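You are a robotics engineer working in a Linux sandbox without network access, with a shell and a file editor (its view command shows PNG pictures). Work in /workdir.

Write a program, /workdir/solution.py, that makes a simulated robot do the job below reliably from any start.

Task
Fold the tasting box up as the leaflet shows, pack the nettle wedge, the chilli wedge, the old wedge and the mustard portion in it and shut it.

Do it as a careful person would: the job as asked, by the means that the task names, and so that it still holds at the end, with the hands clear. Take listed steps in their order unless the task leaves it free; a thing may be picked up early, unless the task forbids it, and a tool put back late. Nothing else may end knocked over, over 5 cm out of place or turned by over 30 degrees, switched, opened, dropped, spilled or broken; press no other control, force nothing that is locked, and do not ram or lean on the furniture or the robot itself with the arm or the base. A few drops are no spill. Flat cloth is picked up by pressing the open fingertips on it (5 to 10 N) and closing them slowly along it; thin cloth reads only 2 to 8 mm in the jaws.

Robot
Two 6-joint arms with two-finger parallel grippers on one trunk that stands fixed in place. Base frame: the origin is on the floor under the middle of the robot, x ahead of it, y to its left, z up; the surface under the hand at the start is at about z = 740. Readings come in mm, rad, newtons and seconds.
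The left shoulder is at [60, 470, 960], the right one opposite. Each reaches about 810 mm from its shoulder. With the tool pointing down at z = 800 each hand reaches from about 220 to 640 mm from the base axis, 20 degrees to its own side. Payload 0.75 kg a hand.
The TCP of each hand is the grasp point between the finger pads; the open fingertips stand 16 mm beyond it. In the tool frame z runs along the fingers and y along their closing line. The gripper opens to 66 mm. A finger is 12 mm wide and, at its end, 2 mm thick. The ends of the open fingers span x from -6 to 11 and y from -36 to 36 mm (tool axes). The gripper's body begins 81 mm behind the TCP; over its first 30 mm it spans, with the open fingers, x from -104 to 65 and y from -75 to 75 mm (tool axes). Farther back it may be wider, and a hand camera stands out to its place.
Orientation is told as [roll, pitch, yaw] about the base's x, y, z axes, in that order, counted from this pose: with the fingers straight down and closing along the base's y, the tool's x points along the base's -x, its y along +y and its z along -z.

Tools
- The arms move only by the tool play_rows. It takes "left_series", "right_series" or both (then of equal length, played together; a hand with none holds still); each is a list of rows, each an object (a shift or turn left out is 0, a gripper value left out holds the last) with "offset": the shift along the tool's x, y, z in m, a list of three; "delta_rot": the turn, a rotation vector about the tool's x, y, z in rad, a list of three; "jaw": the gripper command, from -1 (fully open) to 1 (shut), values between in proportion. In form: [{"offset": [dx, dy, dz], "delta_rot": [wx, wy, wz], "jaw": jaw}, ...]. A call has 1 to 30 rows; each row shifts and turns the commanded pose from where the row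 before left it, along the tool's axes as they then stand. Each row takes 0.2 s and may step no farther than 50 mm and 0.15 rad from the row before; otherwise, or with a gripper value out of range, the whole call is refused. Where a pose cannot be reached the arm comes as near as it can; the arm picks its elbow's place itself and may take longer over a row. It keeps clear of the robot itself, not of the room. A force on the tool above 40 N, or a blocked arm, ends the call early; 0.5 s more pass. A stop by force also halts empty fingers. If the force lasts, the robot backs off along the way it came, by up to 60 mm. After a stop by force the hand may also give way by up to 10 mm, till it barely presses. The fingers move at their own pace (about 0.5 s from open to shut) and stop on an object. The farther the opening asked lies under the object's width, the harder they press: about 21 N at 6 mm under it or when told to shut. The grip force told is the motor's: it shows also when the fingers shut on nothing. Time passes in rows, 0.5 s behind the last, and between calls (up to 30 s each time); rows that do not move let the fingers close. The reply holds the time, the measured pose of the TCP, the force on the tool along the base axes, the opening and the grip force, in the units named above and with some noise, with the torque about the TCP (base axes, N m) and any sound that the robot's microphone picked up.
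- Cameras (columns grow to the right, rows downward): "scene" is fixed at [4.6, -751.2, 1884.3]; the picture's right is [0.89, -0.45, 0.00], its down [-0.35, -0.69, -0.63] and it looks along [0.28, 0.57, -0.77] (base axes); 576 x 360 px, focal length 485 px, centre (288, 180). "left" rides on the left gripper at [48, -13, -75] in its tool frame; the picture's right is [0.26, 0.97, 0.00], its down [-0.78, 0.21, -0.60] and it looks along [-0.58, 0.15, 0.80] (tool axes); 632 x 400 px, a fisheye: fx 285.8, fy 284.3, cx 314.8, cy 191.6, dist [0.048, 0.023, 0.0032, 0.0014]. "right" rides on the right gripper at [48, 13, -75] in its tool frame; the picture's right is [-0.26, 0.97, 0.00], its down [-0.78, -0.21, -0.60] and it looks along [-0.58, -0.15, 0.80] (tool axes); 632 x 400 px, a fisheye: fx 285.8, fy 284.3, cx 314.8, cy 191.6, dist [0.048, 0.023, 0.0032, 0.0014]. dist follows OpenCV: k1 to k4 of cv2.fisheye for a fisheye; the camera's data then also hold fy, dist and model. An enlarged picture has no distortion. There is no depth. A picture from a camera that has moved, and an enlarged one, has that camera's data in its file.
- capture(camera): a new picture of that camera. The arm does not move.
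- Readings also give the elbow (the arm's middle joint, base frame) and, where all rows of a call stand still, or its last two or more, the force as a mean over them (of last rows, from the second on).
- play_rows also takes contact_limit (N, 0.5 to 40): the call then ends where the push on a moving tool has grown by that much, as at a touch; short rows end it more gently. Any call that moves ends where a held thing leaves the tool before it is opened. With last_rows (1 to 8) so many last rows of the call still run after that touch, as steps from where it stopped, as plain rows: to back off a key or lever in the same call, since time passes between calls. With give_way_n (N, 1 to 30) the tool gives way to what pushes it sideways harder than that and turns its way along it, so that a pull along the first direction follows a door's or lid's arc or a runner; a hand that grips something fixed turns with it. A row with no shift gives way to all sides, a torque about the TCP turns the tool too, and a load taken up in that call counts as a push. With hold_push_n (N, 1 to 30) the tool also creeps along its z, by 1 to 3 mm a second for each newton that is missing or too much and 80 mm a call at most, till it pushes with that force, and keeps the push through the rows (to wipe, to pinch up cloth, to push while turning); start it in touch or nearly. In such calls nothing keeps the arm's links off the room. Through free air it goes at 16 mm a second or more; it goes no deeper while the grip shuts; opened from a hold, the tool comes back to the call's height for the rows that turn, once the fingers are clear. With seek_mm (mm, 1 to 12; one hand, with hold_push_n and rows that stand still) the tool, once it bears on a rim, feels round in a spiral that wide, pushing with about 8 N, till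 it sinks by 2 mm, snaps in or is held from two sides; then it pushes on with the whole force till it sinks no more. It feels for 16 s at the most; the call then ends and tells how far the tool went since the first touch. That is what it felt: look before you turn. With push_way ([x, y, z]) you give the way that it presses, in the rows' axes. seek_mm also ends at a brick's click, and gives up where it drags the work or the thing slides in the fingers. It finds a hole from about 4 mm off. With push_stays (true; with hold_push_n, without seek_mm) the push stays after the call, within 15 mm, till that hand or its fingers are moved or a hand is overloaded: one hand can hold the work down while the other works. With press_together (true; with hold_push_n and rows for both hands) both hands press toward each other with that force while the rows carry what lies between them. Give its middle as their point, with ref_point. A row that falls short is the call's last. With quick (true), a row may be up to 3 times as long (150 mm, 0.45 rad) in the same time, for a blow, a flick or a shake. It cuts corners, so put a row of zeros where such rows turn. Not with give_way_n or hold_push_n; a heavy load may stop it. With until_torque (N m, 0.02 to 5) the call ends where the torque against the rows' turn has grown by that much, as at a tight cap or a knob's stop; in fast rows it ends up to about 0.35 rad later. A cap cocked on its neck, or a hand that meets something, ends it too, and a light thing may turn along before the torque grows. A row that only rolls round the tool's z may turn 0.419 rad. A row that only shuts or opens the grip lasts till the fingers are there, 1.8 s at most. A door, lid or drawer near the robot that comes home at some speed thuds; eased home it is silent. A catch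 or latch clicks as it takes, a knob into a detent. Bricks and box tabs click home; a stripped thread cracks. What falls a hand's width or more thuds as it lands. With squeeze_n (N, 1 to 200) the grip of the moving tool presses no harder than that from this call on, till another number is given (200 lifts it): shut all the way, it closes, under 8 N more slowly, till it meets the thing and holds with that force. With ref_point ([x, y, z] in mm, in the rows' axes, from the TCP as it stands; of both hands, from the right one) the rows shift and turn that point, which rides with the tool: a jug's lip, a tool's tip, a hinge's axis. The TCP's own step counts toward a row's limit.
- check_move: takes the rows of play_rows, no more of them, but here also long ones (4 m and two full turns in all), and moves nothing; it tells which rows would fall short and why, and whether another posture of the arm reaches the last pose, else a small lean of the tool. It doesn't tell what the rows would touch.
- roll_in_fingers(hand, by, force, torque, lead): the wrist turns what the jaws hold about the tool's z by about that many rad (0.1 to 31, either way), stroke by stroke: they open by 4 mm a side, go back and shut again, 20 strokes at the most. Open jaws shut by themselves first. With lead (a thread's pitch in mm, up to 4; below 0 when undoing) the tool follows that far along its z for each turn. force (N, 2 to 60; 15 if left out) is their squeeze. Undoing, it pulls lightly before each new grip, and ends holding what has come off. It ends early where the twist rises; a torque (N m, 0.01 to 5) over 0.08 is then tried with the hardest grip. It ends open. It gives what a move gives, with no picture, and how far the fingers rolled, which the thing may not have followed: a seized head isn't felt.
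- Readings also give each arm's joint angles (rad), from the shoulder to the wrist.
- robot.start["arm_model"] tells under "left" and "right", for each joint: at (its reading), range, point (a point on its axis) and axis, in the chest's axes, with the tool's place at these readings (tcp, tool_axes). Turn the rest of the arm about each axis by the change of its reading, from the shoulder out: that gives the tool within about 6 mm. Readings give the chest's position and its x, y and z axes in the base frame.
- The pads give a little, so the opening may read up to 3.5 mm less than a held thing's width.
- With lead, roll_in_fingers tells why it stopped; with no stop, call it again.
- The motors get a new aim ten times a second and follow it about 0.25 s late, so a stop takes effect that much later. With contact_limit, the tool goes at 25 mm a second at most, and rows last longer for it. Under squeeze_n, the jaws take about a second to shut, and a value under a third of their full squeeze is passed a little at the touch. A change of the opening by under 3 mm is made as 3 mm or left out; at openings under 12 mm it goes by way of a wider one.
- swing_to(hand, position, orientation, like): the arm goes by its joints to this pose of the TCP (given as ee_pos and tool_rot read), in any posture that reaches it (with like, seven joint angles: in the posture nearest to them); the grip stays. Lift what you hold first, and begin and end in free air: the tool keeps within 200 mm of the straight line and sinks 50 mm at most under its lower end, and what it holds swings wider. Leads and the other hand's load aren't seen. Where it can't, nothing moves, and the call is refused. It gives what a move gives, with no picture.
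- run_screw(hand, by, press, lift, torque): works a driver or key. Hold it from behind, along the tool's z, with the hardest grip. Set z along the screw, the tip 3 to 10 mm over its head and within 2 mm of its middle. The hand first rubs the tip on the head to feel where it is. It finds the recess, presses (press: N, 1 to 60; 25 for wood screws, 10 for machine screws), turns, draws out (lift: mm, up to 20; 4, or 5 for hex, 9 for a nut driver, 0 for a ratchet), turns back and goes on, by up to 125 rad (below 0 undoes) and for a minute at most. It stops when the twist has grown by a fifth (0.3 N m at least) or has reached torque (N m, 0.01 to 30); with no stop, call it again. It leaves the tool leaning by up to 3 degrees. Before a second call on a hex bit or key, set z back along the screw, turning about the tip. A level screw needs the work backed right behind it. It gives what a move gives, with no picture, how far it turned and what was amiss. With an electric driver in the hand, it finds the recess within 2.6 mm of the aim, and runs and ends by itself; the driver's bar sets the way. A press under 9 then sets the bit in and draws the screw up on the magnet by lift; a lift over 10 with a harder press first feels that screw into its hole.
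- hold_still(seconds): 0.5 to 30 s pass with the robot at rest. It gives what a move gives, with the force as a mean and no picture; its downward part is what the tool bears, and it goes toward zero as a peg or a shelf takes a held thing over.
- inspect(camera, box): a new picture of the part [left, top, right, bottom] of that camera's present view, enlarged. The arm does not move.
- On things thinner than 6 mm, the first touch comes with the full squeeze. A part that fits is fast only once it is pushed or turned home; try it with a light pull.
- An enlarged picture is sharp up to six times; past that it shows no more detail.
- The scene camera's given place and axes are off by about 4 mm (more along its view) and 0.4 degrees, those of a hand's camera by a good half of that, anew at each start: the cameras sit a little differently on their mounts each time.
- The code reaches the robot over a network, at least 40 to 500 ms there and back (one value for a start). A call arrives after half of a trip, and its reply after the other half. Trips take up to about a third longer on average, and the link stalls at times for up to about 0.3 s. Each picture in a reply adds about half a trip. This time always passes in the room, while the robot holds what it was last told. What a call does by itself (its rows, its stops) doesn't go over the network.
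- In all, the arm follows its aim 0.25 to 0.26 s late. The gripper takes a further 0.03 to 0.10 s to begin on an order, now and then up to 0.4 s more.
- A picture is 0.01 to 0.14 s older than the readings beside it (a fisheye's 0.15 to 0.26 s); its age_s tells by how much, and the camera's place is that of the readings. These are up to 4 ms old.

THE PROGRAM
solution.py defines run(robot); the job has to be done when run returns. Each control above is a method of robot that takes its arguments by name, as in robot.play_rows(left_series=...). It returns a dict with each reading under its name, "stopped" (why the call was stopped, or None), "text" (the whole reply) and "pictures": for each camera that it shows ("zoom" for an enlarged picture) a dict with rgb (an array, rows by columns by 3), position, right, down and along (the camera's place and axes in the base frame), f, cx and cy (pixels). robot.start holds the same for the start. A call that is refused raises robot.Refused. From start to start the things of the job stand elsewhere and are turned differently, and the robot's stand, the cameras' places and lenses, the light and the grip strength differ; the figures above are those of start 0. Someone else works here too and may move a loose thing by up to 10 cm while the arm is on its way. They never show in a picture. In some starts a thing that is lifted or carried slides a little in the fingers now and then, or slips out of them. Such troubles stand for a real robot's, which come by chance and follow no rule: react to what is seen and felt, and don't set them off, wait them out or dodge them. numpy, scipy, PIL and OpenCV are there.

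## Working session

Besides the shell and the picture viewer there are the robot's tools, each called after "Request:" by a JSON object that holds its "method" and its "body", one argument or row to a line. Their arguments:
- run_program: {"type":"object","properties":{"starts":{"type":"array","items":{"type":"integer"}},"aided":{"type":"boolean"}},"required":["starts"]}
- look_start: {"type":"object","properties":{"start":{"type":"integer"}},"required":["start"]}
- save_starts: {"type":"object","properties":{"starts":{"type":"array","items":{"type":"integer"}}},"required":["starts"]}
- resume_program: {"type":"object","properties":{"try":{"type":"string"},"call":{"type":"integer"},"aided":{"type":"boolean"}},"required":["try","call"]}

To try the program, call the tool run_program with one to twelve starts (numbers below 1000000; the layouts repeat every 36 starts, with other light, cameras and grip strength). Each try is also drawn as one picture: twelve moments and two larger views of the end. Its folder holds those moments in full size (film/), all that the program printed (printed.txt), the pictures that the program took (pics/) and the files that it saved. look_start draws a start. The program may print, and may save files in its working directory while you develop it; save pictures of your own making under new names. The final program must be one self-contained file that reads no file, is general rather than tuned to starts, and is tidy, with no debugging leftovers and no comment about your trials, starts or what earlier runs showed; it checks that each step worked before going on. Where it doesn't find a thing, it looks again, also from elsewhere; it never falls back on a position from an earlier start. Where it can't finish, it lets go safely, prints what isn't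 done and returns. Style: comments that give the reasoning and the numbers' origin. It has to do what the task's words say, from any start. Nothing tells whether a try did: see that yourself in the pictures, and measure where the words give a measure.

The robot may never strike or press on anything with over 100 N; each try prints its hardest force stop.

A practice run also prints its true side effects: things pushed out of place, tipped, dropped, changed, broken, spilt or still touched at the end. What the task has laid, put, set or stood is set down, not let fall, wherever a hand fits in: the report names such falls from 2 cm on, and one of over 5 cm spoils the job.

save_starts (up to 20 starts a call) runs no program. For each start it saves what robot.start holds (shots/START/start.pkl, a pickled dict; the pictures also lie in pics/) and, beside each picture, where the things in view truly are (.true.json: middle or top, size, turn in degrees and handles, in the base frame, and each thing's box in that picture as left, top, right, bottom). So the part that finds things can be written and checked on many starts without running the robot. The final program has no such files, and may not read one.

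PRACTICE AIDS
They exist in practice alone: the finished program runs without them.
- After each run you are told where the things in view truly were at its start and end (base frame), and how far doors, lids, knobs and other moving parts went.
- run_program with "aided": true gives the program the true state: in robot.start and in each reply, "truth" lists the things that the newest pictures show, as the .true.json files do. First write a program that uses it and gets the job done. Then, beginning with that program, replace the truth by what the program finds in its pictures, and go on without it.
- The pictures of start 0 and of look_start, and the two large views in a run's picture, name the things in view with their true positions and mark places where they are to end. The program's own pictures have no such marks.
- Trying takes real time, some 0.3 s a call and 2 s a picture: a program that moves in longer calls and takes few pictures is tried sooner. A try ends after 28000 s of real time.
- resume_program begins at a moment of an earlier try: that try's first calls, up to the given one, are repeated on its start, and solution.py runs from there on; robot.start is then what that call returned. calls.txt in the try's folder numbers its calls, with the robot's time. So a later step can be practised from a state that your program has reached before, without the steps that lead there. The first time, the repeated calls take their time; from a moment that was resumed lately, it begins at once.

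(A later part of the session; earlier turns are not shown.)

```bash
cd /workdir; for s in 42 47 55 59 60 61 62; do echo "== $s"; sed -n '/CHECKPOINT raised/,$p' runs/087_start$s/log.txt | grep -E "CHECK|lid 55|61/80|74/110|83/106|down|off|SEE" | cut -c1-170; done
```

```text
== 42
CHECKPOINT raised call 891
  lid 55 L [103.2  44.5] [1.2 1.5] R [-49.3  88.9] [-97.4  43.9] [-2.9 -1.9] box [395.0, 15.0] 0 BW=91 LID=52 FL=69
  61/80 L [ 85.6 121.3] [-0.5  3. ] R [-41.6  83.8] [-93.2  42.8] [-3.3  2.9] box [394.0, 18.0] 0 BW=90 LID=59 FL=90
  74/110 L [76.9 74.3] [6.7 2.8] R [-35.3  72.8] [-91.9  39. ] [-6.   3.8] box [394.0, 18.0] 0 BW=89 LID=74 FL=123
  83/106 L [83.7 62.5] [0.2 0.8] R [-31.5  67.9] [-89.8  37.1] [-6.4  6.1] box [394.0, 19.0] 0 BW=90 LID=77 FL=118
  down 4 L [84.2 61.4] [0.7 0.1] R [-32.2  66.1] [-90.6  35.5] [-4.2  9. ] box [394.0, 19.0] 0 BW=90 LID=80 FL=119
  down 7 L [84.7 60.9] [1.5 1.2] R [-33.3  64.5] [-91.8  34. ] [-1.6  8.8] box [394.0, 19.0] 0 BW=88 LID=83 FL=118
  down 10 L [85.3 60.2] [1.1 0.6] R [-34.  63.] [-92.6  32.8] [0.9 8.4] box [394.0, 19.0] 0 BW=87 LID=85 FL=118
  down 13 L [85.8 59.8] [ 0.6 -0.4] R [-33.9  62.5] [-92.5  32.3] [ 0.7 11.5] box [394.0, 19.0] 0 BW=87 LID=86 FL=117
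  off L [145.1 112.8] [-3.1 -3.5] R [-66.6 115.3] [-125.6   85.9] [ 3.6 -3. ] box [393.0, 17.0] 0 BW=88 LID=94 FL=86
SEE 928 [391.4  14.2   0.7] n429 fS=92(90) fBE=100(90) nS=92(89) nBE=85(90) FW=88(90) fW=91(92) nW=92(92) FL=72(86) BW=88(88) LID=89(94) box [393.0, 17.0, 741.0] 1 t0 nS
CHECKPOINT shut call 928
== 47
CHECKPOINT raised call 957
  lid 55 L [98.9 43.6] [2.  1.9] R [-51.   88.2] [-99.2  43.3] [-2.9 -2.2] box [394.0, 5.0] 0 LID=54 FL=64 BW=91
  61/80 L [ 85.1 122.8] [-0.3  2.8] R [-42.9  83.1] [-94.5  42.1] [-2.6  1. ] box [392.0, 10.0] 0 LID=61 FL=82 BW=90
  74/110 L [78.3 74.8] [5.6 3.8] R [-37.6  73.3] [-94.   39.1] [-6.3  2.9] box [392.0, 10.0] 0 LID=72 FL=119 BW=90
  83/106 L [84.8 61.5] [-0.3  1.2] R [-33.7  67.8] [-91.8  36.7] [-8.2  7.3] box [393.0, 12.0] 0 LID=77 FL=116 BW=90
  down 4 L [85.2 61.2] [0.6 0.5] R [-33.8  66.9] [-92.1  36.1] [-2.3  6.7] box [394.0, 12.0] 0 LID=79 FL=116 BW=90
  down 7 L [85.8 60.6] [0.8 0.4] R [-35.2  64.8] [-93.6  34.3] [-0.3  8. ] box [394.0, 12.0] 0 LID=82 FL=115 BW=88
  down 10 L [86.3 60.2] [1.8 0.3] R [-36.2  63.4] [-94.6  33. ] [-0.5  9. ] box [394.0, 12.0] 0 LID=85 FL=114 BW=88
  down 13 L [87.2 59.3] [2.6 0.1] R [-36.2  62. ] [-94.7  31.6] [-0.1 11.8] box [394.0, 12.0] 0 LID=86 FL=114 BW=87
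  off L [148.5 110.1] [-3. -3.] R [-69.1 114.7] [-128.1   85.4] [ 4.2 -1.9] box [391.0, 10.0] 0 LID=94 FL=86 BW=88
SEE 997 [393.7  11.4   0.9] n471 fS=95(90) fBE=98(90) nS=89(89) nBE=97(90) FW=89(90) fW=100(92) nW=92(92) FL=72(86) BW=89(88) LID=91(94) box [391.0, 10.0, 741.0] 1 t0 nS
CHECKPOINT shut call 997
== 55
CHECKPOINT raised call 1023
  lid 55 L [99.6 45.8] [2.4 1.3] R [-50.3  88.4] [-98.6  43.5] [-2.4 -2.4] box [386.0, -1.0] 0 BW=91 LID=54 FL=62
  61/80 L [ 85.9 120.6] [0.  4.1] R [-42.7  82.9] [-94.5  42.1] [-4.   1.1] box [385.0, 3.0] 0 BW=91 LID=62 FL=82
  74/110 L [77.7 73.5] [5.2 2.3] R [-37.2  73.1] [-93.9  39.3] [-8.6  5.3] box [385.0, 3.0] 0 BW=91 LID=71 FL=119
  83/106 L [86.8 60.7] [-0.3  1.6] R [-32.5  67.8] [-90.7  36.7] [-6.6  5.5] box [386.0, 7.0] 0 BW=91 LID=77 FL=113
  down 4 L [87.8 59.7] [1.2 1.8] R [-34.3  63.6] [-92.8  33.1] [-5.   5.7] box [386.0, 7.0] 0 BW=88 LID=84 FL=111
  down 7 L [88.3 59.4] [1.7 1. ] R [-35.4  62. ] [-94.1  31.8] [-2.4  5.7] box [386.0, 6.0] 0 BW=87 LID=86 FL=108
  off L [151.6 110.7] [-1.9 -3.3] R [-67.8 123.3] [-126.4   93. ] [ 2.2 -2.1] box [386.0, 5.0] 0 BW=87 LID=88 FL=90
SEE 1059 [394.5   4.4   1.7] n461 fS=95(90) fBE=98(90) nS=88(89) nBE=98(90) FW=89(90) fW=101(92) nW=93(92) FL=87(88) BW=88(88) LID=91(92) box [386.0, 5.0, 741.0] 2 t0 nS=
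CHECKPOINT shut call 1059
== 59
CHECKPOINT raised call 1033
  lid 55 L [97.1 47.5] [1.5 2. ] R [-51.9  91.4] [-100.1   46.8] [-1.9 -1.8] box [391.0, -1.0] 0 LID=52 BW=91 FL=62
  61/80 L [ 84.2 121.7] [-0.6  3.9] R [-45.6  84.9] [-97.1  44.2] [-3.4  2. ] box [390.0, 2.0] 0 LID=60 BW=90 FL=81
  74/110 L [74.  74.5] [4.2 2.3] R [-39.3  75.6] [-96.  42.] [-7.   3.9] box [390.0, 3.0] 0 LID=70 BW=90 FL=118
  83/106 L [83.3 62.2] [0.3 2.2] R [-35.1  68.6] [-93.5  38.1] [-7.7  6.3] box [391.0, 5.0] 0 LID=76 BW=90 FL=113
  down 4 L [84.  61.6] [0.7 0.6] R [-37.1  64.7] [-95.7  35. ] [-4.5  6. ] box [391.0, 5.0] 0 LID=83 BW=87 FL=111
  down 7 L [84.5 61.3] [1.7 1.5] R [-38.1  63.4] [-96.9  33.7] [-0.5  5.2] box [392.0, 4.0] 0 LID=85 BW=87 FL=108
  down 10 L [84.8 61. ] [1.  1.2] R [-38.2  63.2] [-97.   33.4] [-1.2  6.5] box [392.0, 4.0] 0 LID=85 BW=87 FL=107
  down 13 L [85.4 60.3] [0.2 1.7] R [-40.9  54.4] [-100.    25.2] [0.8 3.9] box [390.0, 1.0] 0 LID=93 BW=88 FL=86
  off L [146.4 111. ] [-2.9 -3. ] R [-74. 118.] [-133.    89.1] [ 4.3 -2.1] box [390.0, 1.0] 0 LID=94 BW=88 FL=86
SEE 1070 [390.6   2.5   0.9] n421 fS=93(90) fBE=98(90) nS=90(89) nBE=98(90) FW=88(90) fW=95(91) nW=92(92) FL=72(86) BW=89(88) LID=89(94) box [390.0, 1.0, 741.0] 1 t0 nS=
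CHECKPOINT shut call 1070
== 60
CHECKPOINT raised call 911
  lid 55 L [98.8 46.6] [1.9 1.7] R [-51.9  87.7] [-100.3   43. ] [-3.3 -1.2] box [393.0, 9.0] 0 BW=91 LID=54 FL=65
  61/80 L [ 84.5 121.6] [-0.3  4.5] R [-43.2  81.4] [-94.8  40.5] [-3.4  1.7] box [391.0, 14.0] 0 BW=90 LID=62 FL=82
  74/110 L [77.  75.4] [6.  3.3] R [-36.4  72.2] [-93.   38.5] [-7.6  4.3] box [391.0, 14.0] 0 BW=90 LID=73 FL=124
  83/106 L [84.9 61.2] [1.1 1.6] R [-33.6  67.2] [-91.8  36.4] [-7.7  6.4] box [392.0, 16.0] 0 BW=90 LID=78 FL=116
  down 4 L [85.9 60.2] [1.4 0.3] R [-33.4  65.3] [-91.9  35. ] [-5.9  9.3] box [392.0, 16.0] 0 BW=90 LID=80 FL=116
  down 7 L [86.5 59.6] [ 1.6 -0.4] R [-35.5  62.9] [-94.1  32.8] [-2.4  8.9] box [392.0, 16.0] 0 BW=87 LID=86 FL=113
  off L [147.5 112.1] [-1.9 -4.3] R [-67.9 119. ] [-127.    89.7] [ 4.5 -3.3] box [392.0, 14.0] 0 BW=88 LID=92 FL=88
SEE 945 [396.4  11.8   1.2] n485 fS=95(90) fBE=98(90) nS=88(89) nBE=98(90) FW=89(90) fW=103(93) nW=93(93) FL=87(87) BW=89(88) LID=91(93) box [392.0, 14.0, 741.0] 1 t0 nS
CHECKPOINT shut call 945
== 61
CHECKPOINT raised call 931
  lid 55 L [99.  44.8] [1.9 1.3] R [-50.6  86.3] [-98.5  41.5] [-2.8 -2.8] box [392.0, 6.0] 0 LID=56 BW=91 FL=66
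  61/80 L [ 84.4 122.2] [0.1 3.4] R [-42.1  81. ] [-93.5  40.2] [-3.6  1.5] box [391.0, 10.0] 0 LID=63 BW=90 FL=78
  74/110 L [76.8 74.5] [8.  3.1] R [-37.   70.2] [-93.5  36.3] [-10.6   5.6] box [391.0, 11.0] 0 LID=74 BW=90 FL=127
  83/106 L [83.5 60.7] [0.  0.6] R [-33.   65.5] [-91.   34.3] [-8.9  7.7] box [392.0, 13.0] 0 LID=79 BW=90 FL=121
  down 4 L [84.  59.8] [1.4 0.8] R [-33.1  64.7] [-91.4  33.8] [-6.4  8.9] box [392.0, 13.0] 0 LID=80 BW=90 FL=121
  down 7 L [84.3 59.3] [ 1.1 -0.4] R [-33.5  63.8] [-91.8  33.1] [ 0.  10.6] box [392.0, 13.0] 0 LID=82 BW=90 FL=121
  down 10 L [84.6 58.9] [ 1.7 -0.9] R [-34.3  63. ] [-92.7  32.5] [-3.7 10.5] box [392.0, 13.0] 0 LID=84 BW=89 FL=121
  off L [145.4 110.5] [-1.4 -3.7] R [-66.7 115.1] [-125.1   85.3] [ 4.5 -2.5] box [391.0, 13.0] 0 LID=93 BW=88 FL=87
SEE 965 [392.   11.    0.4] n408 fS=94(90) fBE=98(90) nS=90(90) nBE=95(90) FW=88(90) fW=94(93) nW=94(92) FL=73(86) BW=89(88) LID=89(94) box [391.0, 13.0, 741.0] 0 t0 nS
CHECKPOINT shut call 965
== 62
CHECKPOINT raised call 816
  lid 55 L [98.9 45.9] [1.7 1.8] R [-51.2  89.8] [-99.5  44.8] [-1.7 -1.9] box [387.0, 7.0] 0 LID=53 BW=91 FL=67
  61/80 L [ 85.8 119.9] [0.8 2. ] R [-43.7  85. ] [-95.4  44. ] [-4.1  2.2] box [387.0, 10.0] 0 LID=60 BW=91 FL=86
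  74/110 L [77.1 74.5] [5.4 2.8] R [-38.  75.] [-94.5  40.9] [-7.4  5.1] box [387.0, 12.0] 0 LID=70 BW=91 FL=119
  83/106 L [85.2 61.9] [-0.3  2.5] R [-33.7  69.2] [-92.   38.1] [-6.1  5.9] box [387.0, 14.0] 0 LID=76 BW=91 FL=113
  down 4 L [86.2 60.9] [0.6 1.2] R [-35.1  65.4] [-93.6  34.9] [-4.3  7.2] box [387.0, 14.0] 0 LID=82 BW=88 FL=113
  down 7 L [86.7 60.2] [1.1 0.5] R [-35.7  63.9] [-94.3  33.5] [-1.5  7.6] box [387.0, 14.0] 0 LID=84 BW=87 FL=112
  down 10 L [87.1 59.8] [1.3 0.6] R [-36.3  63.1] [-94.9  32.9] [0.5 8.3] box [387.0, 14.0] 0 LID=85 BW=87 FL=111
  down 13 L [87.9 59. ] [ 2.7 -0.3] R [-36.1  61.2] [-94.8  31. ] [-2. 11.] box [387.0, 13.0] 0 LID=87 BW=87 FL=111
  off L [150.  110.7] [-2.8 -2.2] R [-68.5 115.6] [-127.5   86. ] [ 4.  -2.4] box [384.0, 11.0] 0 LID=94 BW=88 FL=86
SEE 856 [388.5   9.6   1.1] n429 fS=94(90) fBE=98(90) nS=91(90) nBE=98(90) FW=88(90) fW=94(92) nW=92(92) FL=69(86) BW=89(88) LID=89(94) box [384.0, 11.0, 741.0] 1 t0 nS
CHECKPOINT shut call 856
```

```bash
cd /workdir; sed -n '/CHECKPOINT front/,$p' runs/087_start56/log.txt | cut -c1-200 | head -120; cat dev/src/65_pack.py
```

```text
CHECKPOINT front call 422
   look nettle wedge [478.  426.5] [(0.62, 'net', [478.0, 426.0, 246.0])]
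   look chilli wedge [725.5 400.5] [(0.75, 'chi', [725.0, 400.0, 87.0])]
   look old wedge [ 594.5 -376. ] [(0.66, 'old', [595.0, -376.0, 7.0])]
   look mustard portion [ 351.5 -391.5] [(0.89, 'mus', [351.0, -391.0, 0.0])]
SEE 445 [351.5 204.2  -0. ] n387 fS=92(90) fBE=98(95) nS=91(90) nBE=96(92) FW=90(90) box [356.0, 206.0, 742.0] 0 t0 n
SEE 449 [351.3 204.1   0. ] n412 fS=92(90) fBE=98(95) nS=91(90) nBE=95(92) FW=90(90) box [356.0, 206.0, 742.0] 0 t0 n
   look nettle wedge [478.5 425.5] [(0.62, 'net', [479.0, 426.0, 245.0])]
   look nettle wedge [479. 426.] [(0.6, 'net', [478.0, 426.0, 246.0])]
   grip 34.6 g4.8 tip [481.1 432.5 747. ] true [487.0, 438.0, 752.0] y-114.0 t0
   carried 34.6 tip [350.6   3.3 781.3] true [355.0, -1.0, 786.0] y90.0 t0
   put tip [351.5   5.5 839.8] true [356.0, 3.0, 755.0] y91.0 t0
SEE 476 [350.5 203.9   0.2] n406 fS=91(90) fBE=99(95) nS=91(90) nBE=96(92) FW=90(90) box [356.0, 206.0, 742.0] 0 t0 n
   look nettle wedge [351.3  14.1] [(0.64, 'net', [352.0, 13.0, 93.0])]
   look nettle wedge [351.8  12.6] [(0.72, 'net', [351.0, 14.0, 91.0])]
   grip 34.4 g4.9 tip [349.9   7.  746.8] true [354.0, 3.0, 755.0] y91.0 t0
   carried 34.4 tip [388.3 240.6 782.4] true [390.0, 239.0, 791.0] y44.0 t0
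   put tip [386.5 239.3 839.5] true [387.0, 237.0, 755.0] y43.0 t0
SEE 505 [351.1 204.3   0. ] n412 fS=92(90) fBE=98(95) nS=91(90) nBE=95(92) FW=90(90) box [356.0, 206.0, 742.0] 0 t0 n
   look nettle wedge [392.8 246.5] [(0.59, 'net', [391.0, 244.0, 43.0])]
SEE 513 [351.3 203.9   0.1] n411 fS=91(90) fBE=99(95) nS=91(90) nBE=95(92) FW=90(90) box [356.0, 206.0, 742.0] 0 t0 n
   look chilli wedge [725. 400.] [(0.75, 'chi', [724.0, 400.0, 87.0])]
   look chilli wedge [724.5 400.5] [(0.71, 'chi', [725.0, 400.0, 88.0])]
   grip 37.9 g4.5 tip [723.1 392.9 752.4] true [726.0, 391.0, 752.0] y87.0 t0
   call 533 play_rows [] stopped in row 4 (left hand): the held thing left the tool; the commanded pose is now the measured one
   lost stopped in row 4 (left hand): the held thing left the tool; the commanded pose is now the measured one 0.8
   put tip [722.6 391.5 836.3] true [726.0, 392.0, 752.0] y85.0 t0
SEE 540 [351.1 203.7   0.1] n406 fS=91(90) fBE=99(95) nS=91(90) nBE=95(92) FW=90(90) box [356.0, 206.0, 742.0] 0 t0 n
   look chilli wedge [721.1 391.1] [(0.74, 'chi', [724.0, 403.0, 85.0])]
   look chilli wedge [724.1 402.6] [(0.71, 'chi', [724.0, 402.0, 85.0])]
   grip 36.6 g5.3 tip [722.5 393.1 752.9] true [726.0, 392.0, 752.0] y85.0 t0
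   call 560 play_rows [] stopped in row 4 (left hand): the held thing left the tool; the commanded pose is now the measured one
   lost stopped in row 4 (left hand): the held thing left the tool; the commanded pose is now the measured one 0.0
   put tip [723.  392.3 842.9] true [725.0, 394.0, 752.0] y82.0 t0
SEE 567 [351.3 203.5  -0. ] n415 fS=92(90) fBE=99(95) nS=91(90) nBE=96(92) FW=90(90) box [356.0, 206.0, 742.0] 0 t0 n
   look chilli wedge [722.4 392.4] [(0.77, 'chi', [724.0, 405.0, 82.0])]
   look chilli wedge [723.9 404.9] [(0.69, 'chi', [723.0, 404.0, 82.0])]
   grip 37.8 g3.9 tip [721.5 397.2 752.7] true [724.0, 395.0, 752.0] y81.0 t0
   call 587 play_rows [] stopped in row 4 (left hand): the held thing left the tool; the commanded pose is now the measured one
   lost stopped in row 4 (left hand): the held thing left the tool; the commanded pose is now the measured one 0.0
   put tip [722.2 394.  836.7] true [724.0, 397.0, 752.0] y79.0 t0
SEE 594 [351.3 204.    0. ] n408 fS=92(90) fBE=98(95) nS=91(90) nBE=96(92) FW=89(90) box [356.0, 206.0, 742.0] 0 t0 n
   look chilli wedge [722.4 394.7] [(0.79, 'chi', [723.0, 406.0, 79.0])]
   look chilli wedge [722.9 406.2] [(0.7, 'chi', [722.0, 406.0, 80.0])]
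   grip 37.1 g2.9 tip [719.7 399.4 752.8] true [722.0, 398.0, 752.0] y79.0 t0
   call 614 play_rows [] stopped in row 4 (left hand): the held thing left the tool; the commanded pose is now the measured one
   lost stopped in row 4 (left hand): the held thing left the tool; the commanded pose is now the measured one 0.0
   put tip [721.2 397.9 837.7] true [721.0, 399.0, 752.0] y77.0 t0
SEE 621 [351.  204.    0.1] n415 fS=91(90) fBE=99(95) nS=92(90) nBE=95(92) FW=90(90) box [356.0, 206.0, 742.0] 0 t0 n
   look chilli wedge [720.5 398. ] [(0.78, 'chi', [720.0, 409.0, 75.0])]
   look chilli wedge [720.  409.5] [(0.72, 'chi', [719.0, 408.0, 77.0])]
   grip 35.7 g4.0 tip [716.7 400.8 750.8] true [719.0, 401.0, 752.0] y75.0 t1
   call 638 play_rows [] stopped in row 3 (left hand): the held thing left the tool; the commanded pose is now the measured one
   lost stopped in row 3 (left hand): the held thing left the tool; the commanded pose is now the measured one 0.0
   put tip [717.8 400.3 841.6] true [720.0, 404.0, 752.0] y73.0 t0
SEE 645 [350.9 204.4   0.1] n406 fS=91(90) fBE=98(95) nS=91(90) nBE=95(92) FW=90(90) box [356.0, 206.0, 742.0] 0 t0 n
   look chilli wedge [718.4 400.3] [(0.8, 'chi', [719.0, 413.0, 74.0])]
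   look chilli wedge [718.9 412.8] [(0.7, 'chi', [720.0, 413.0, 72.0])]
   grip 35.4 g5.3 tip [714.2 405.9 752.8] true [716.0, 405.0, 752.0] y73.0 t0
   call 661 play_rows [] stopped in row 4 (left hand): the held thing left the tool; the commanded pose is now the measured one
   lost stopped in row 4 (left hand): the held thing left the tool; the commanded pose is now the measured one 1.0
   put tip [702.8 404.6 842.3] true [719.0, 406.0, 752.0] y67.0 t0
SEE 668 [351.4 203.6   0. ] n413 fS=92(90) fBE=99(95) nS=91(90) nBE=96(92) FW=90(90) box [356.0, 206.0, 742.0] 0 t0 n
   look chilli wedge [702.5 405.3] [(0.77, 'chi', [720.0, 414.0, 66.0])]
   look chilli wedge [720.  414.3] [(0.71, 'chi', [719.0, 414.0, 68.0])]
   grip 34.7 g3.5 tip [715.  407.8 751.9] true [718.0, 408.0, 752.0] y65.0 t1
   call 686 play_rows [] stopped in row 4 (left hand): the held thing left the tool; the commanded pose is now the measured one
   lost stopped in row 4 (left hand): the held thing left the tool; the commanded pose is now the measured one 0.0
   put tip [720.3 407.  841.2] true [720.0, 409.0, 752.0] y62.0 t0
SEE 693 [351.2 204.    0. ] n406 fS=92(90) fBE=98(95) nS=91(90) nBE=96(92) FW=89(90) box [356.0, 206.0, 742.0] 0 t0 n
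   look chilli wedge [715.8 407.9] [(0.78, 'chi', [722.0, 417.0, 61.0])]
   look chilli wedge [722.3 417.4] [(0.7, 'chi', [721.0, 417.0, 63.0])]
   grip 34.7 g4.5 tip [717.8 408.8 750.4] true [720.0, 410.0, 752.0] y62.0 t0
   call 712 play_rows [] stopped in row 4 (left hand): the held thing left the tool; the commanded pose is now the measured one
   lost stopped in row 4 (left hand): the held thing left the tool; the commanded pose is now the measured one 0.0
   put tip [720.4 407.6 840.1] true [721.0, 411.0, 752.0] y58.0 t0
SEE 719 [350.8 204.3   0.1] n394 fS=91(90) fBE=99(95) nS=91(90) nBE=95(92) FW=91(90) box [356.0, 206.0, 742.0] 0 t0 n
   look chilli wedge [718.6 408.5] [(0.81, 'chi', [723.0, 420.0, 58.0])]
   look chilli wedge [722.6 419.5] [(0.68, 'chi', [723.0, 419.0, 58.0])]
   grip 35.5 g4.6 tip [717.1 413.4 748.1] true [719.0, 414.0, 752.0] y58.0 t0
   call 739 play_rows [] stopped in row 4 (left hand): the held thing left the tool; the commanded pose is now the measured one
   lost stopped in row 4 (left hand): the held thing left the tool; the commanded pose is now the measured one 0.0
   put tip [719.  413.  838.3] true [719.0, 415.0, 752.0] y53.0 t0
SEE 746 [351.3 204.7   0. ] n402 fS=92(90) fBE=98(95) nS=91(90) nBE=95(92) FW=91(90) box [356.0, 206.0, 742.0] 0 t0 n
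   look chilli wedge [717.7 413.7] [(0.79, 'chi', [722.0, 423.0, 53.0])]
   look chilli wedge [721.7 422.7] [(0.68, 'chi', [722.0, 422.0, 52.0])]
   grip 34.6 g4.8 tip [715.3 415.3 748.1] true [718.0, 417.0, 752.0] y52.0 t0
   call 761 play_rows [] stopped in row 4 (left hand): the held thing left the tool; the commanded pose is now the measured one
   lost stopped in row 4 (left hand): the held thing left the tool; the commanded pose is now the measured one 0.0
   put tip [702.5 416.2 838. ] true [720.0, 419.0, 752.0] y50.0 t0
SEE 768 [350.9 203.8   0.1] n406 fS=92(90) fBE=99(95) nS=91(90) nBE=96(92) FW=90(90) box [356.0, 206.0, 742.0] 0 t0 n
   look chilli wedge [703.4 416.2] [(0.79, 'chi', [723.0, 425.0, 50.0])]
   look chilli wedge [723.4 425.2] [(0.67, 'chi', [723.0, 425.0, 49.0])]
   grip 35.8 g3.8 tip [716.9 421.2 747.5] true [718.0, 421.0, 752.0] y50.0 t0
   call 788 play_rows [] stopped in row 3 (left hand): the held thing left the tool; the commanded pose is now the measured one
   lost stopped in row 3 (left hand): the held thing left the tool; the commanded pose is now the measured one 0.0
   put tip [717.9 420.5 837.9] true [719.0, 422.0, 752.0] y49.0 t0
SEE 795 [351.4 204.3  -0. ] n413 fS=92(90) fBE=98(95) nS=91(90) nBE=96(92) FW=90(90) box [356.0, 206.0, 742.0] 0 t0 n
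   look chilli wedge [718.3 421.9] [(0.79, 'chi', [722.0, 428.0, 48.0])]
   look chilli wedge [722.3 428.4] [(0.66, 'chi', [723.0, 428.0, 48.0])]
   grip 33.9 g4.3 tip [716.6 423.2 748.4] true [719.0, 425.0, 752.0] y47.0 t1
   call 808 play_rows [] stopped in row 4 (left hand): the held thing left the tool; the commanded pose is now the measured one
   lost stopped in row 4 (left hand): the held thing left the tool; the commanded pose is now the measured one 0.0
   put tip [708.7 422.5 837.5] true [719.0, 425.0, 752.0] y43.0 t0
Traceback (most recent call last):
  File "solution.py", line 2067, in run
    steps[0][1]()
    ~~~~~~~~~~~^^
  File "solution.py", line 2021, in pack
    self.packer.pack(name)
    ~~~~~~~~~~~~~~~~^^^^^^
  File "solution.py", line 1873, in pack
    raise Trouble(f"the {name} would not go into the box")
<run_path>.Trouble: the chilli wedge would not go into the box

Not done: pack the portions, fold the wings and the flap in, shut the lid (the chilli wedge would not go into the box).
END None 817 box [356.0, 206.0, 742.0] 0 t0 nS=90 fS=90 nFE=90? fFE=90? nBE=92 fBE=95 FW=90? WT=89 IW=90


# ---------------------------------------------------------------------------------------------
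# Packing
# ---------------------------------------------------------------------------------------------

# The wedges lie on the tray's diagonals, their points 6 mm from the middle: that leaves room for
# the fingers on both sides of each, and 7 mm for the lid's wings along the walls.
SLOTS = {name: vec(60 * np.cos(rad(angle)), 60 * np.sin(rad(angle)), rad(angle))
         for name, angle in zip(PORTIONS, (45, 135, -45, -135))}
# A portion that slipped out over a wall would tumble. So each is first set down on the flat lid,
# and then goes in low and lengthwise, through the gap of 62 mm between the back ears.
ENTRIES = {name: rad(90) * np.sign(slot[1]) for name, slot in SLOTS.items()}
LOW, IN_GAP = 35, 46     # its foot's height: just above the others, and where the ears' corners are cut off
SQUEEZE = 4.5            # N; soft food dents from 7 N on, and the first touch overshoots a little


def outlines(shape, standing=False):
    """The panels as they are seen from above: all, or only those that stand up."""
    corners = [apply(move, np.vstack([PANELS[name].corners + UP * z for z in (0, CARD)]))
               for name, move in shape.moves().items()]
    return [X for X in corners if not standing or X[:, 2].max() > TABLE + 10]


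def clearance(X, others):
    """How far, seen from above, the hull of some points lies from the hulls of others."""
    def hull(X):
        corners = cv2.convexHull(X[:, :2].astype(np.float32))[:, 0]
        return corners, unit((np.roll(corners, -1, 0) - corners)[:, ::-1] * (1, -1))

    def apart(A, B):
        return ((B[0] @ A[1].T).min(0) - (A[0] * A[1]).sum(1)).max()

    mine = hull(np.asarray(X))
    return min((max(apart(mine, other), apart(other, mine)) for other in map(hull, others)), default=np.inf)


def fingers(T, opening):
    """The two fingers' ends, as far up as a wall reaches; each flares by 20 degrees."""
    return [apply(T, [(x, side * (opening / 2 + y), -25) for x in (-14, 20) for y in (0, 16)]) for side in (1, -1)]


def hand_for(place):
    """The hand on a place's side. The middle belongs to the left one, which fills the tray."""
    return HANDS[int(place[1] < -40)]


class Packer:
    """Finds the portions, and carries them aside or into the box."""

    def __init__(self, folder):
        self.folder, self.rig = folder, folder.rig
        self.places = {}            # where each portion was last seen or put
        self.views = []             # the last survey of the table

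    def ground(self, place):
        return TABLE + CARD * (clearance(footprint("", place), outlines(self.folder.shape)) < 0)

    def obstacles(self, name):
        return outlines(self.folder.shape, True) + [footprint(*item) for item in self.places.items() if item[0] != name]

    def survey(self):
        """Look over the whole table; gives all that may be a portion, the surest first."""
        rig, self.views, found = self.rig, [], []
        for x, z, lean in ((300, 1060, 18), (330, 1120, 0), (330, 1120, -16), (330, 1120, -32)):
            rig.play({hand: rig.joint_track(hand, [tip_at((x, 380 * arm.side, z), hand_axes((lean, 0)))], 66)
                      for hand, arm in rig.arms.items()})
            self.views += rig.look(*HANDS)
        rig.rest()
        self.views.append(rig.overview())
        for view in self.views:
            found += portions_in(view, (500, 0), (300, 650))
            found += portions_in(view, apply(self.folder.shape.frame, -120 * V)[:2], (130, 250), TABLE + CARD)
        return sorted(found, key=lambda match: -match[0])

    def glance(self, hand, name, place, span):
        """How well a hand's camera shows a portion near a place, and where."""
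        view, = self.rig.look(hand)
        found = portions_in(view, place[:2], span, self.ground(place))
        log('   look', name, place[:2], [(round(float(s), 2), n[:3], np.round(p * (1, 1, 57.3)).tolist()) for s, n, p in found])
        return next(((score, seen) for score, kind, seen in found if kind == name), (0, None))

    def look_at(self, name, place):
        """Look for a portion from close by, twice if it is not where it was; True if it is found."""
        for _ in range(2):
            hand = hand_for(place)
            arm, point = self.rig.arms[hand], vec(*place[:2], TABLE + 110)
            out = unit((point - arm.shoulder) * (1, 1, 0))
            R = about_z(np.arctan2(out[1], out[0])) @ hand_axes((-12, 0))
            poses = [tip_at(point - back * out, R) for back in range(50, 200, 10)]
            self.rig.make_way(hand)
            self.rig.travel(hand, next((T for T in poses if arm.solve(T) is not None), poses[-1]), jaw=66)
            score, seen = self.glance(hand, name, place, 125)
            if seen is None:
                return False
            if score > 0.45 and np.linalg.norm((seen - place)[:2]) < 40:
                self.places[name] = seen
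                return True
            place = seen
        return False

    def locate(self, name):
        """Where a portion is right now."""
        if name in self.places and self.look_at(name, self.places[name]):
            return self.places[name]
        for _ in range(2):
            tried = []
            for _, kind, place in self.survey():
                if kind == name and len(tried) < 4 and all(np.linalg.norm((place - p)[:2]) > 40 for p in tried):
                    tried.append(place)
                    if self.look_at(name, place):
                        return self.places[name]
        raise Trouble(f"the {name} is not to be found")

    def grips(self, name, tilt):
        """The poses that grip a portion 7 mm above its foot and the openings that there is room
        for, the roomiest first."""
        place, wedge, obstacles = self.places[name], "wedge" in name, self.obstacles(name)
        out = unit((vec(*place[:2], 0) - self.rig.arms[hand_for(place)].shoulder) * (1, 1, 0))
        grips = []
        for flip in rad([0, 180] if wedge else np.arange(0, 360, 30)):
            R = turn(np.cross(out, UP) * rad(tilt)) @ about_z(place[2] + flip) @ TOOL_DOWN
            # Of a leaning hand's open fingers, the lower one has to stay off the table.
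            height = max(7, 3 + 33 * abs(R[2, 1])) + self.ground(place) - TABLE
            # The pads meet a wedge with their edges, so their middles lie 8 mm short of its centre of mass.
            T = tip_at(apply(flat(*place), (-8 * wedge, 0, height)), R)
            for opening in (66, 56, 48) if wedge else (66, 60):
                if min(clearance(X, obstacles) for X in fingers(T, opening)) > 0:
                    # The camera mount keeps off the robot's platform, and off the leaflet behind the box.
                    x, y, _ = apply(T, (-118, 0, -95))
                    grips.append((min(x - 180, np.hypot(x - 750, y) - 250, 150) + opening - 10 * T[0, 0], T, opening))
                    break
        return [grip[1:] for grip in sorted(grips, key=lambda grip: -grip[0])]

    def stations(self, name, goal):
        """The places that a portion has to pass on its way to a goal, each with a height."""
        shape, place = self.folder.shape, self.places[name]
        (_, v, yaw), end = shape.local(place), shape.local(goal)
        if np.abs(end[:2]).max() < 90:
            along = ENTRIES[name] if "wedge" in name else yaw
            way = [((0, at, along), height) for at, height in ((-165, LOW), (-140, IN_GAP), (-48, IN_GAP)) if at > v]
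        elif np.abs(end[0]) < 90 and end[1] < -125 < v:
            # Round the far side: it turns where its point clears the wall, and goes on lengthwise.
            way = [(at, LOW) for at in ((160, v, yaw), (160, v, end[2]), (142, -125, end[2]), (90, -165, end[2]))]
        else:
            # The hand draws back from the leaflet before it turns.
            way = [(shape.local((min(place[0], 500), *place[1:])), LOW)]
        return [(place, LOW), *[(shape.on_table(at), height) for at, height in way], (goal, LOW)]

    def route(self, name, grip, goal):
        """The hand's poses that take a portion to a goal; None if it cannot, or would graze a wall."""
        place, walls = self.places[name], outlines(self.folder.shape, True)
        arm, hold = self.rig.arms[hand_for(place)], inverse(flat(*place)) @ raised(grip, TABLE - self.ground(place))
        stations = [np.r_[at, height] for at, height in self.stations(name, goal)]

        def carried(station):
            return raised(flat(*station[:3]), station[3]) @ hold

        drop = carried(np.r_[goal, self.ground(goal) - TABLE])
        joints = [arm.solve(T) for T in (*map(carried, stations), raised(drop, -5), raised(drop, 80))]
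        if any(q is None for q in joints):
            return None
        way = stations[:1]
        for station, change in zip(stations[1:], np.diff(joints, axis=0)):
            # It turns the way that the wrist can.
            roll = change[0] - change[5]
            station[2] = way[-1][2] + roll + (station[2] - way[-1][2] - roll + np.pi) % (2 * np.pi) - np.pi
            way += list(np.linspace(way[-1], station, int(np.linalg.norm((station - way[-1]) * (1, 1, 100, 1)) / 22) + 2)[1:])
        room = [clearance(footprint(name, station[:3]), walls) for station in way]
        if min(room) < min(0, room[0]) - 2 or any(arm.solve(carried(station)) is None for station in way):
            return None
        return [*map(carried, way), drop]

    def way_for(self, name, goals, tilts):
        """A grip and its opening, one of the goals and the route there; or None."""
        arm, obstacles = self.rig.arms[hand_for(self.places[name])], self.obstacles(name)
        for tilt in tilts:
            grips = [grip for grip in self.grips(name, tilt) if all(arm.solve(raised(grip[0], up)) is not None for up in (-5, 85))]
            for goal in goals:
                for grip, opening in grips:
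                    route = self.route(name, grip, goal)
                    if route and min(clearance(X, obstacles) for X in fingers(route[-1], width_of(name) + 12)) > 0:
                        return grip, opening, goal, route
        return None

    def take(self, hand, name, grip, opening):
        """Grip a portion, after a last look from just above it; False if it is not there any more."""
        rig, place = self.rig, self.places[name]
        rig.travel(hand, raised(grip, 85), jaw=66)
        rig.go(hand, raised(grip, 55), step=20)
        rig.settle(hand)
        _, seen = self.glance(hand, name, place, 25)
        if seen is None or np.linalg.norm((seen - place)[:2]) > 7 or np.cos(seen[2] - place[2]) < 0.99 - 2 * ("wedge" not in name):
            return False
        rig.go(hand, raised(grip, 26), jaw=opening, step=15)
        rig.settle(hand)
        rig.go(hand, grip, step=10)
        rig.go(hand, *[(grip, 0, NONE)] * 10, squeeze_n=SQUEEZE)
        log(f'   grip {rig.arms[hand].width} g{rig.robot.last[hand + "_grasp_force"]}', dev_item(rig, name, hand))
        return abs(rig.arms[hand].width - width_of(name)) < 9

    def carry(self, name, grip, opening, goal, route):
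        """Pick a portion up and set it down; False if it was missed or slipped out."""
        rig, hand = self.rig, hand_for(self.places[name])
        arm, (*way, drop), done = rig.arms[hand], route, False
        if self.take(hand, name, grip, opening):
            try:
                rig.go(hand, *way, step=25, carrying=True)
                log(f'   carried {arm.width}', dev_item(rig, name, hand))
                rig.settle(hand)
                rig.go(hand, raised(drop, 6), *[raised(drop, -1)] * 2, step=6, carrying=True)
                done = arm.width > width_of(name) - 14
            except Trouble as why:
                log('   lost', why, arm.width)
                # A portion that is still in the jaws is taken back, not let fall.
                if arm.width > width_of(name) - 14:
                    here = np.argmin([gap(T, arm.tool())[0] for T in way])
                    rig.go(hand, *way[here::-1], raised(grip, 6), grip, grip, step=15)
            self.places[name] = goal if done else arm.tip() * (1, 1, 0)
        T, wide = arm.tool(arm.aim), width_of(name) + 12 if done else min(opening, arm.width + 12)
        rig.go(hand, *[(T, wide, NONE)] * 5, (raised(T, TABLE + 115 - T[2, 3]), wide, NONE), step=15, squeeze_n=200)
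        log('   put', dev_item(rig, name, hand))
        return done

    def shove(self, name):
        """Push a portion 45 mm out of a place where the open fingers find no room beside it."""
        rig, place, obstacles = self.rig, self.places[name], self.obstacles(name)
        hand, pushes = hand_for(place), []
        # Pushed square on a face, in line with its centre of mass, it goes straight.
        for angle, radius in ((0, 29), (108.6, 17), (-108.6, 17)) if "wedge" in name else [(a, 26) for a in range(0, 360, 30)]:
            face = flat(*place[:2], place[2] + rad(angle))
            for roll in (90, -90):
                start, end = (face @ tip_at((x, 0, 11), hand_axes(roll=roll)) for x in (radius + 14, radius - 40))
                if (min(clearance(X, obstacles) for X in fingers(start, 0)) > 0
                        and all(rig.arms[hand].solve(raised(T, up)) is not None for T in (start, end) for up in (0, 90))):
                    room = clearance(footprint(name, place) - 45 * face[:3, 0], obstacles)
                    pushes.append((room - 5 * start[0, 0], start, end))
        if not pushes:
            raise Trouble(f"the {name} cannot be got at")
        _, start, end = max(pushes, key=lambda push: push[0])
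        rig.travel(hand, raised(start, 90), jaw=0)
        rig.go(hand, start, step=15)
        rig.go(hand, end, between(end, start, 0.25), step=8)
        rig.go(hand, raised(between(end, start, 0.25), 90))
        log('   shoved', dev_item(rig, name, hand))

    def bare(self, place, radius):
        """Whether the last survey showed table all round a place, or else a portion."""
        points = apply(flat(*place), ring(rad(np.arange(0, 360, 15)), radius, 0))
        seen = np.any([view.sample(view.green, view.project(points)) > 0.65 for view in self.views], 0)
        known = np.any([np.linalg.norm(points[:, :2] - p[:2], axis=1) < 65 for p in self.places.values()], 0)
        return (seen | known).mean() > 0.85

    def set_aside(self, name, taken):
        """Move a portion to the nearest place within easy reach that is clear of some outlines."""
        place = self.places[name]
        side = self.rig.arms[hand_for(place)].side
        others = [p for other, p in self.places.items() if other != name]
        spots = [vec(x, y * side, yaw) for x in range(350, 571, 20) for y in range(370, 481, 20) for yaw in (0, np.pi)]
        spots = [spot for spot in spots if all(np.linalg.norm((spot - p)[:2]) > 115 for p in others)
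                 and self.bare(spot, 55) and clearance(footprint(name, spot), taken) > 33]
        spots.sort(key=lambda spot: np.linalg.norm((spot - place)[:2]) - 30 * np.cos(spot[2] - place[2]))
        way = self.way_for(name, spots[:24], range(0, 33, 4))
        if way:
            self.carry(name, *way)
        else:
            self.shove(name)

    def clear(self, taken):
        """Take the portions out of the outlines that the box and the hands are going to need."""
        if not self.views:
            self.places = {name: place for _, name, place in self.survey()[::-1]}
        for name in PORTIONS:
            for _ in range(6):
                if clearance(footprint(name, self.locate(name)), taken) > 22:
                    break
                self.set_aside(name, taken)
            else:
                raise Trouble(f"the {name} is still in the way")
        self.rig.rest()

    def slots(self, name):
        """The free places in the tray: the portion's own slot, the others', and then any."""
        shape, others = self.folder.shape, [footprint(*item) for item in self.places.items() if item[0] != name]
        anywhere = sorted((vec(u, v, yaw) for u in range(-54, 55, 12) for v in range(-54, 55, 12)
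                           for yaw in rad(np.arange(0, 360, 45))), key=lambda p: np.linalg.norm((p - SLOTS[name])[:2]))
        slots = [shape.on_table(slot) for slot in [SLOTS[name], *SLOTS.values(), *anywhere]
                 if np.abs(footprint(name, slot)[:, :2]).max() < 80]
        if "wedge" not in name:
            slots = [np.r_[slot[:2], self.places[name][2]] for slot in slots]
        return [slot for slot in slots if clearance(footprint(name, slot), others) > 3][:16]

    def is_packed(self, name):
        """Whether a portion lies inside the tray, and clear of where the wings come down (85.6 mm)."""
        return np.abs(footprint(name, self.folder.shape.local(self.places[name]))[:, :2]).max() < 84

    def pack(self, name):
        """A portion that has slipped out, even inside the tray, is picked up again if it can be."""
        set_down = False
        for _ in range(12):
            self.folder.see()
            shape = self.folder.shape
            u, v, yaw = shape.local(self.locate(name))
            if set_down and self.is_packed(name):
                return
            inside = abs(u) < 92 and abs(v) < 125
            if inside or (abs(u) < 30 and v < 0 and (np.cos(yaw - ENTRIES[name]) > 0.8 or "wedge" not in name)):
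                way = self.way_for(name, self.slots(name), [0])
                set_down = bool(way) and self.carry(name, *way)
                if not way and self.is_packed(name):
                    return
                if not way and inside:
                    self.shove(name)
                if way or inside:
                    continue
            turns = [ENTRIES[name]] if "wedge" in name else yaw + rad([0, 60, -60])
            way = self.way_for(name, [shape.on_table((0, at, turn)) for at in (-190, -215) for turn in turns], range(0, 17, 4))
            if way:
                self.carry(name, *way)
            else:
                self.set_aside(name, outlines(shape))
        raise Trouble(f"the {name} would not go into the box")
```

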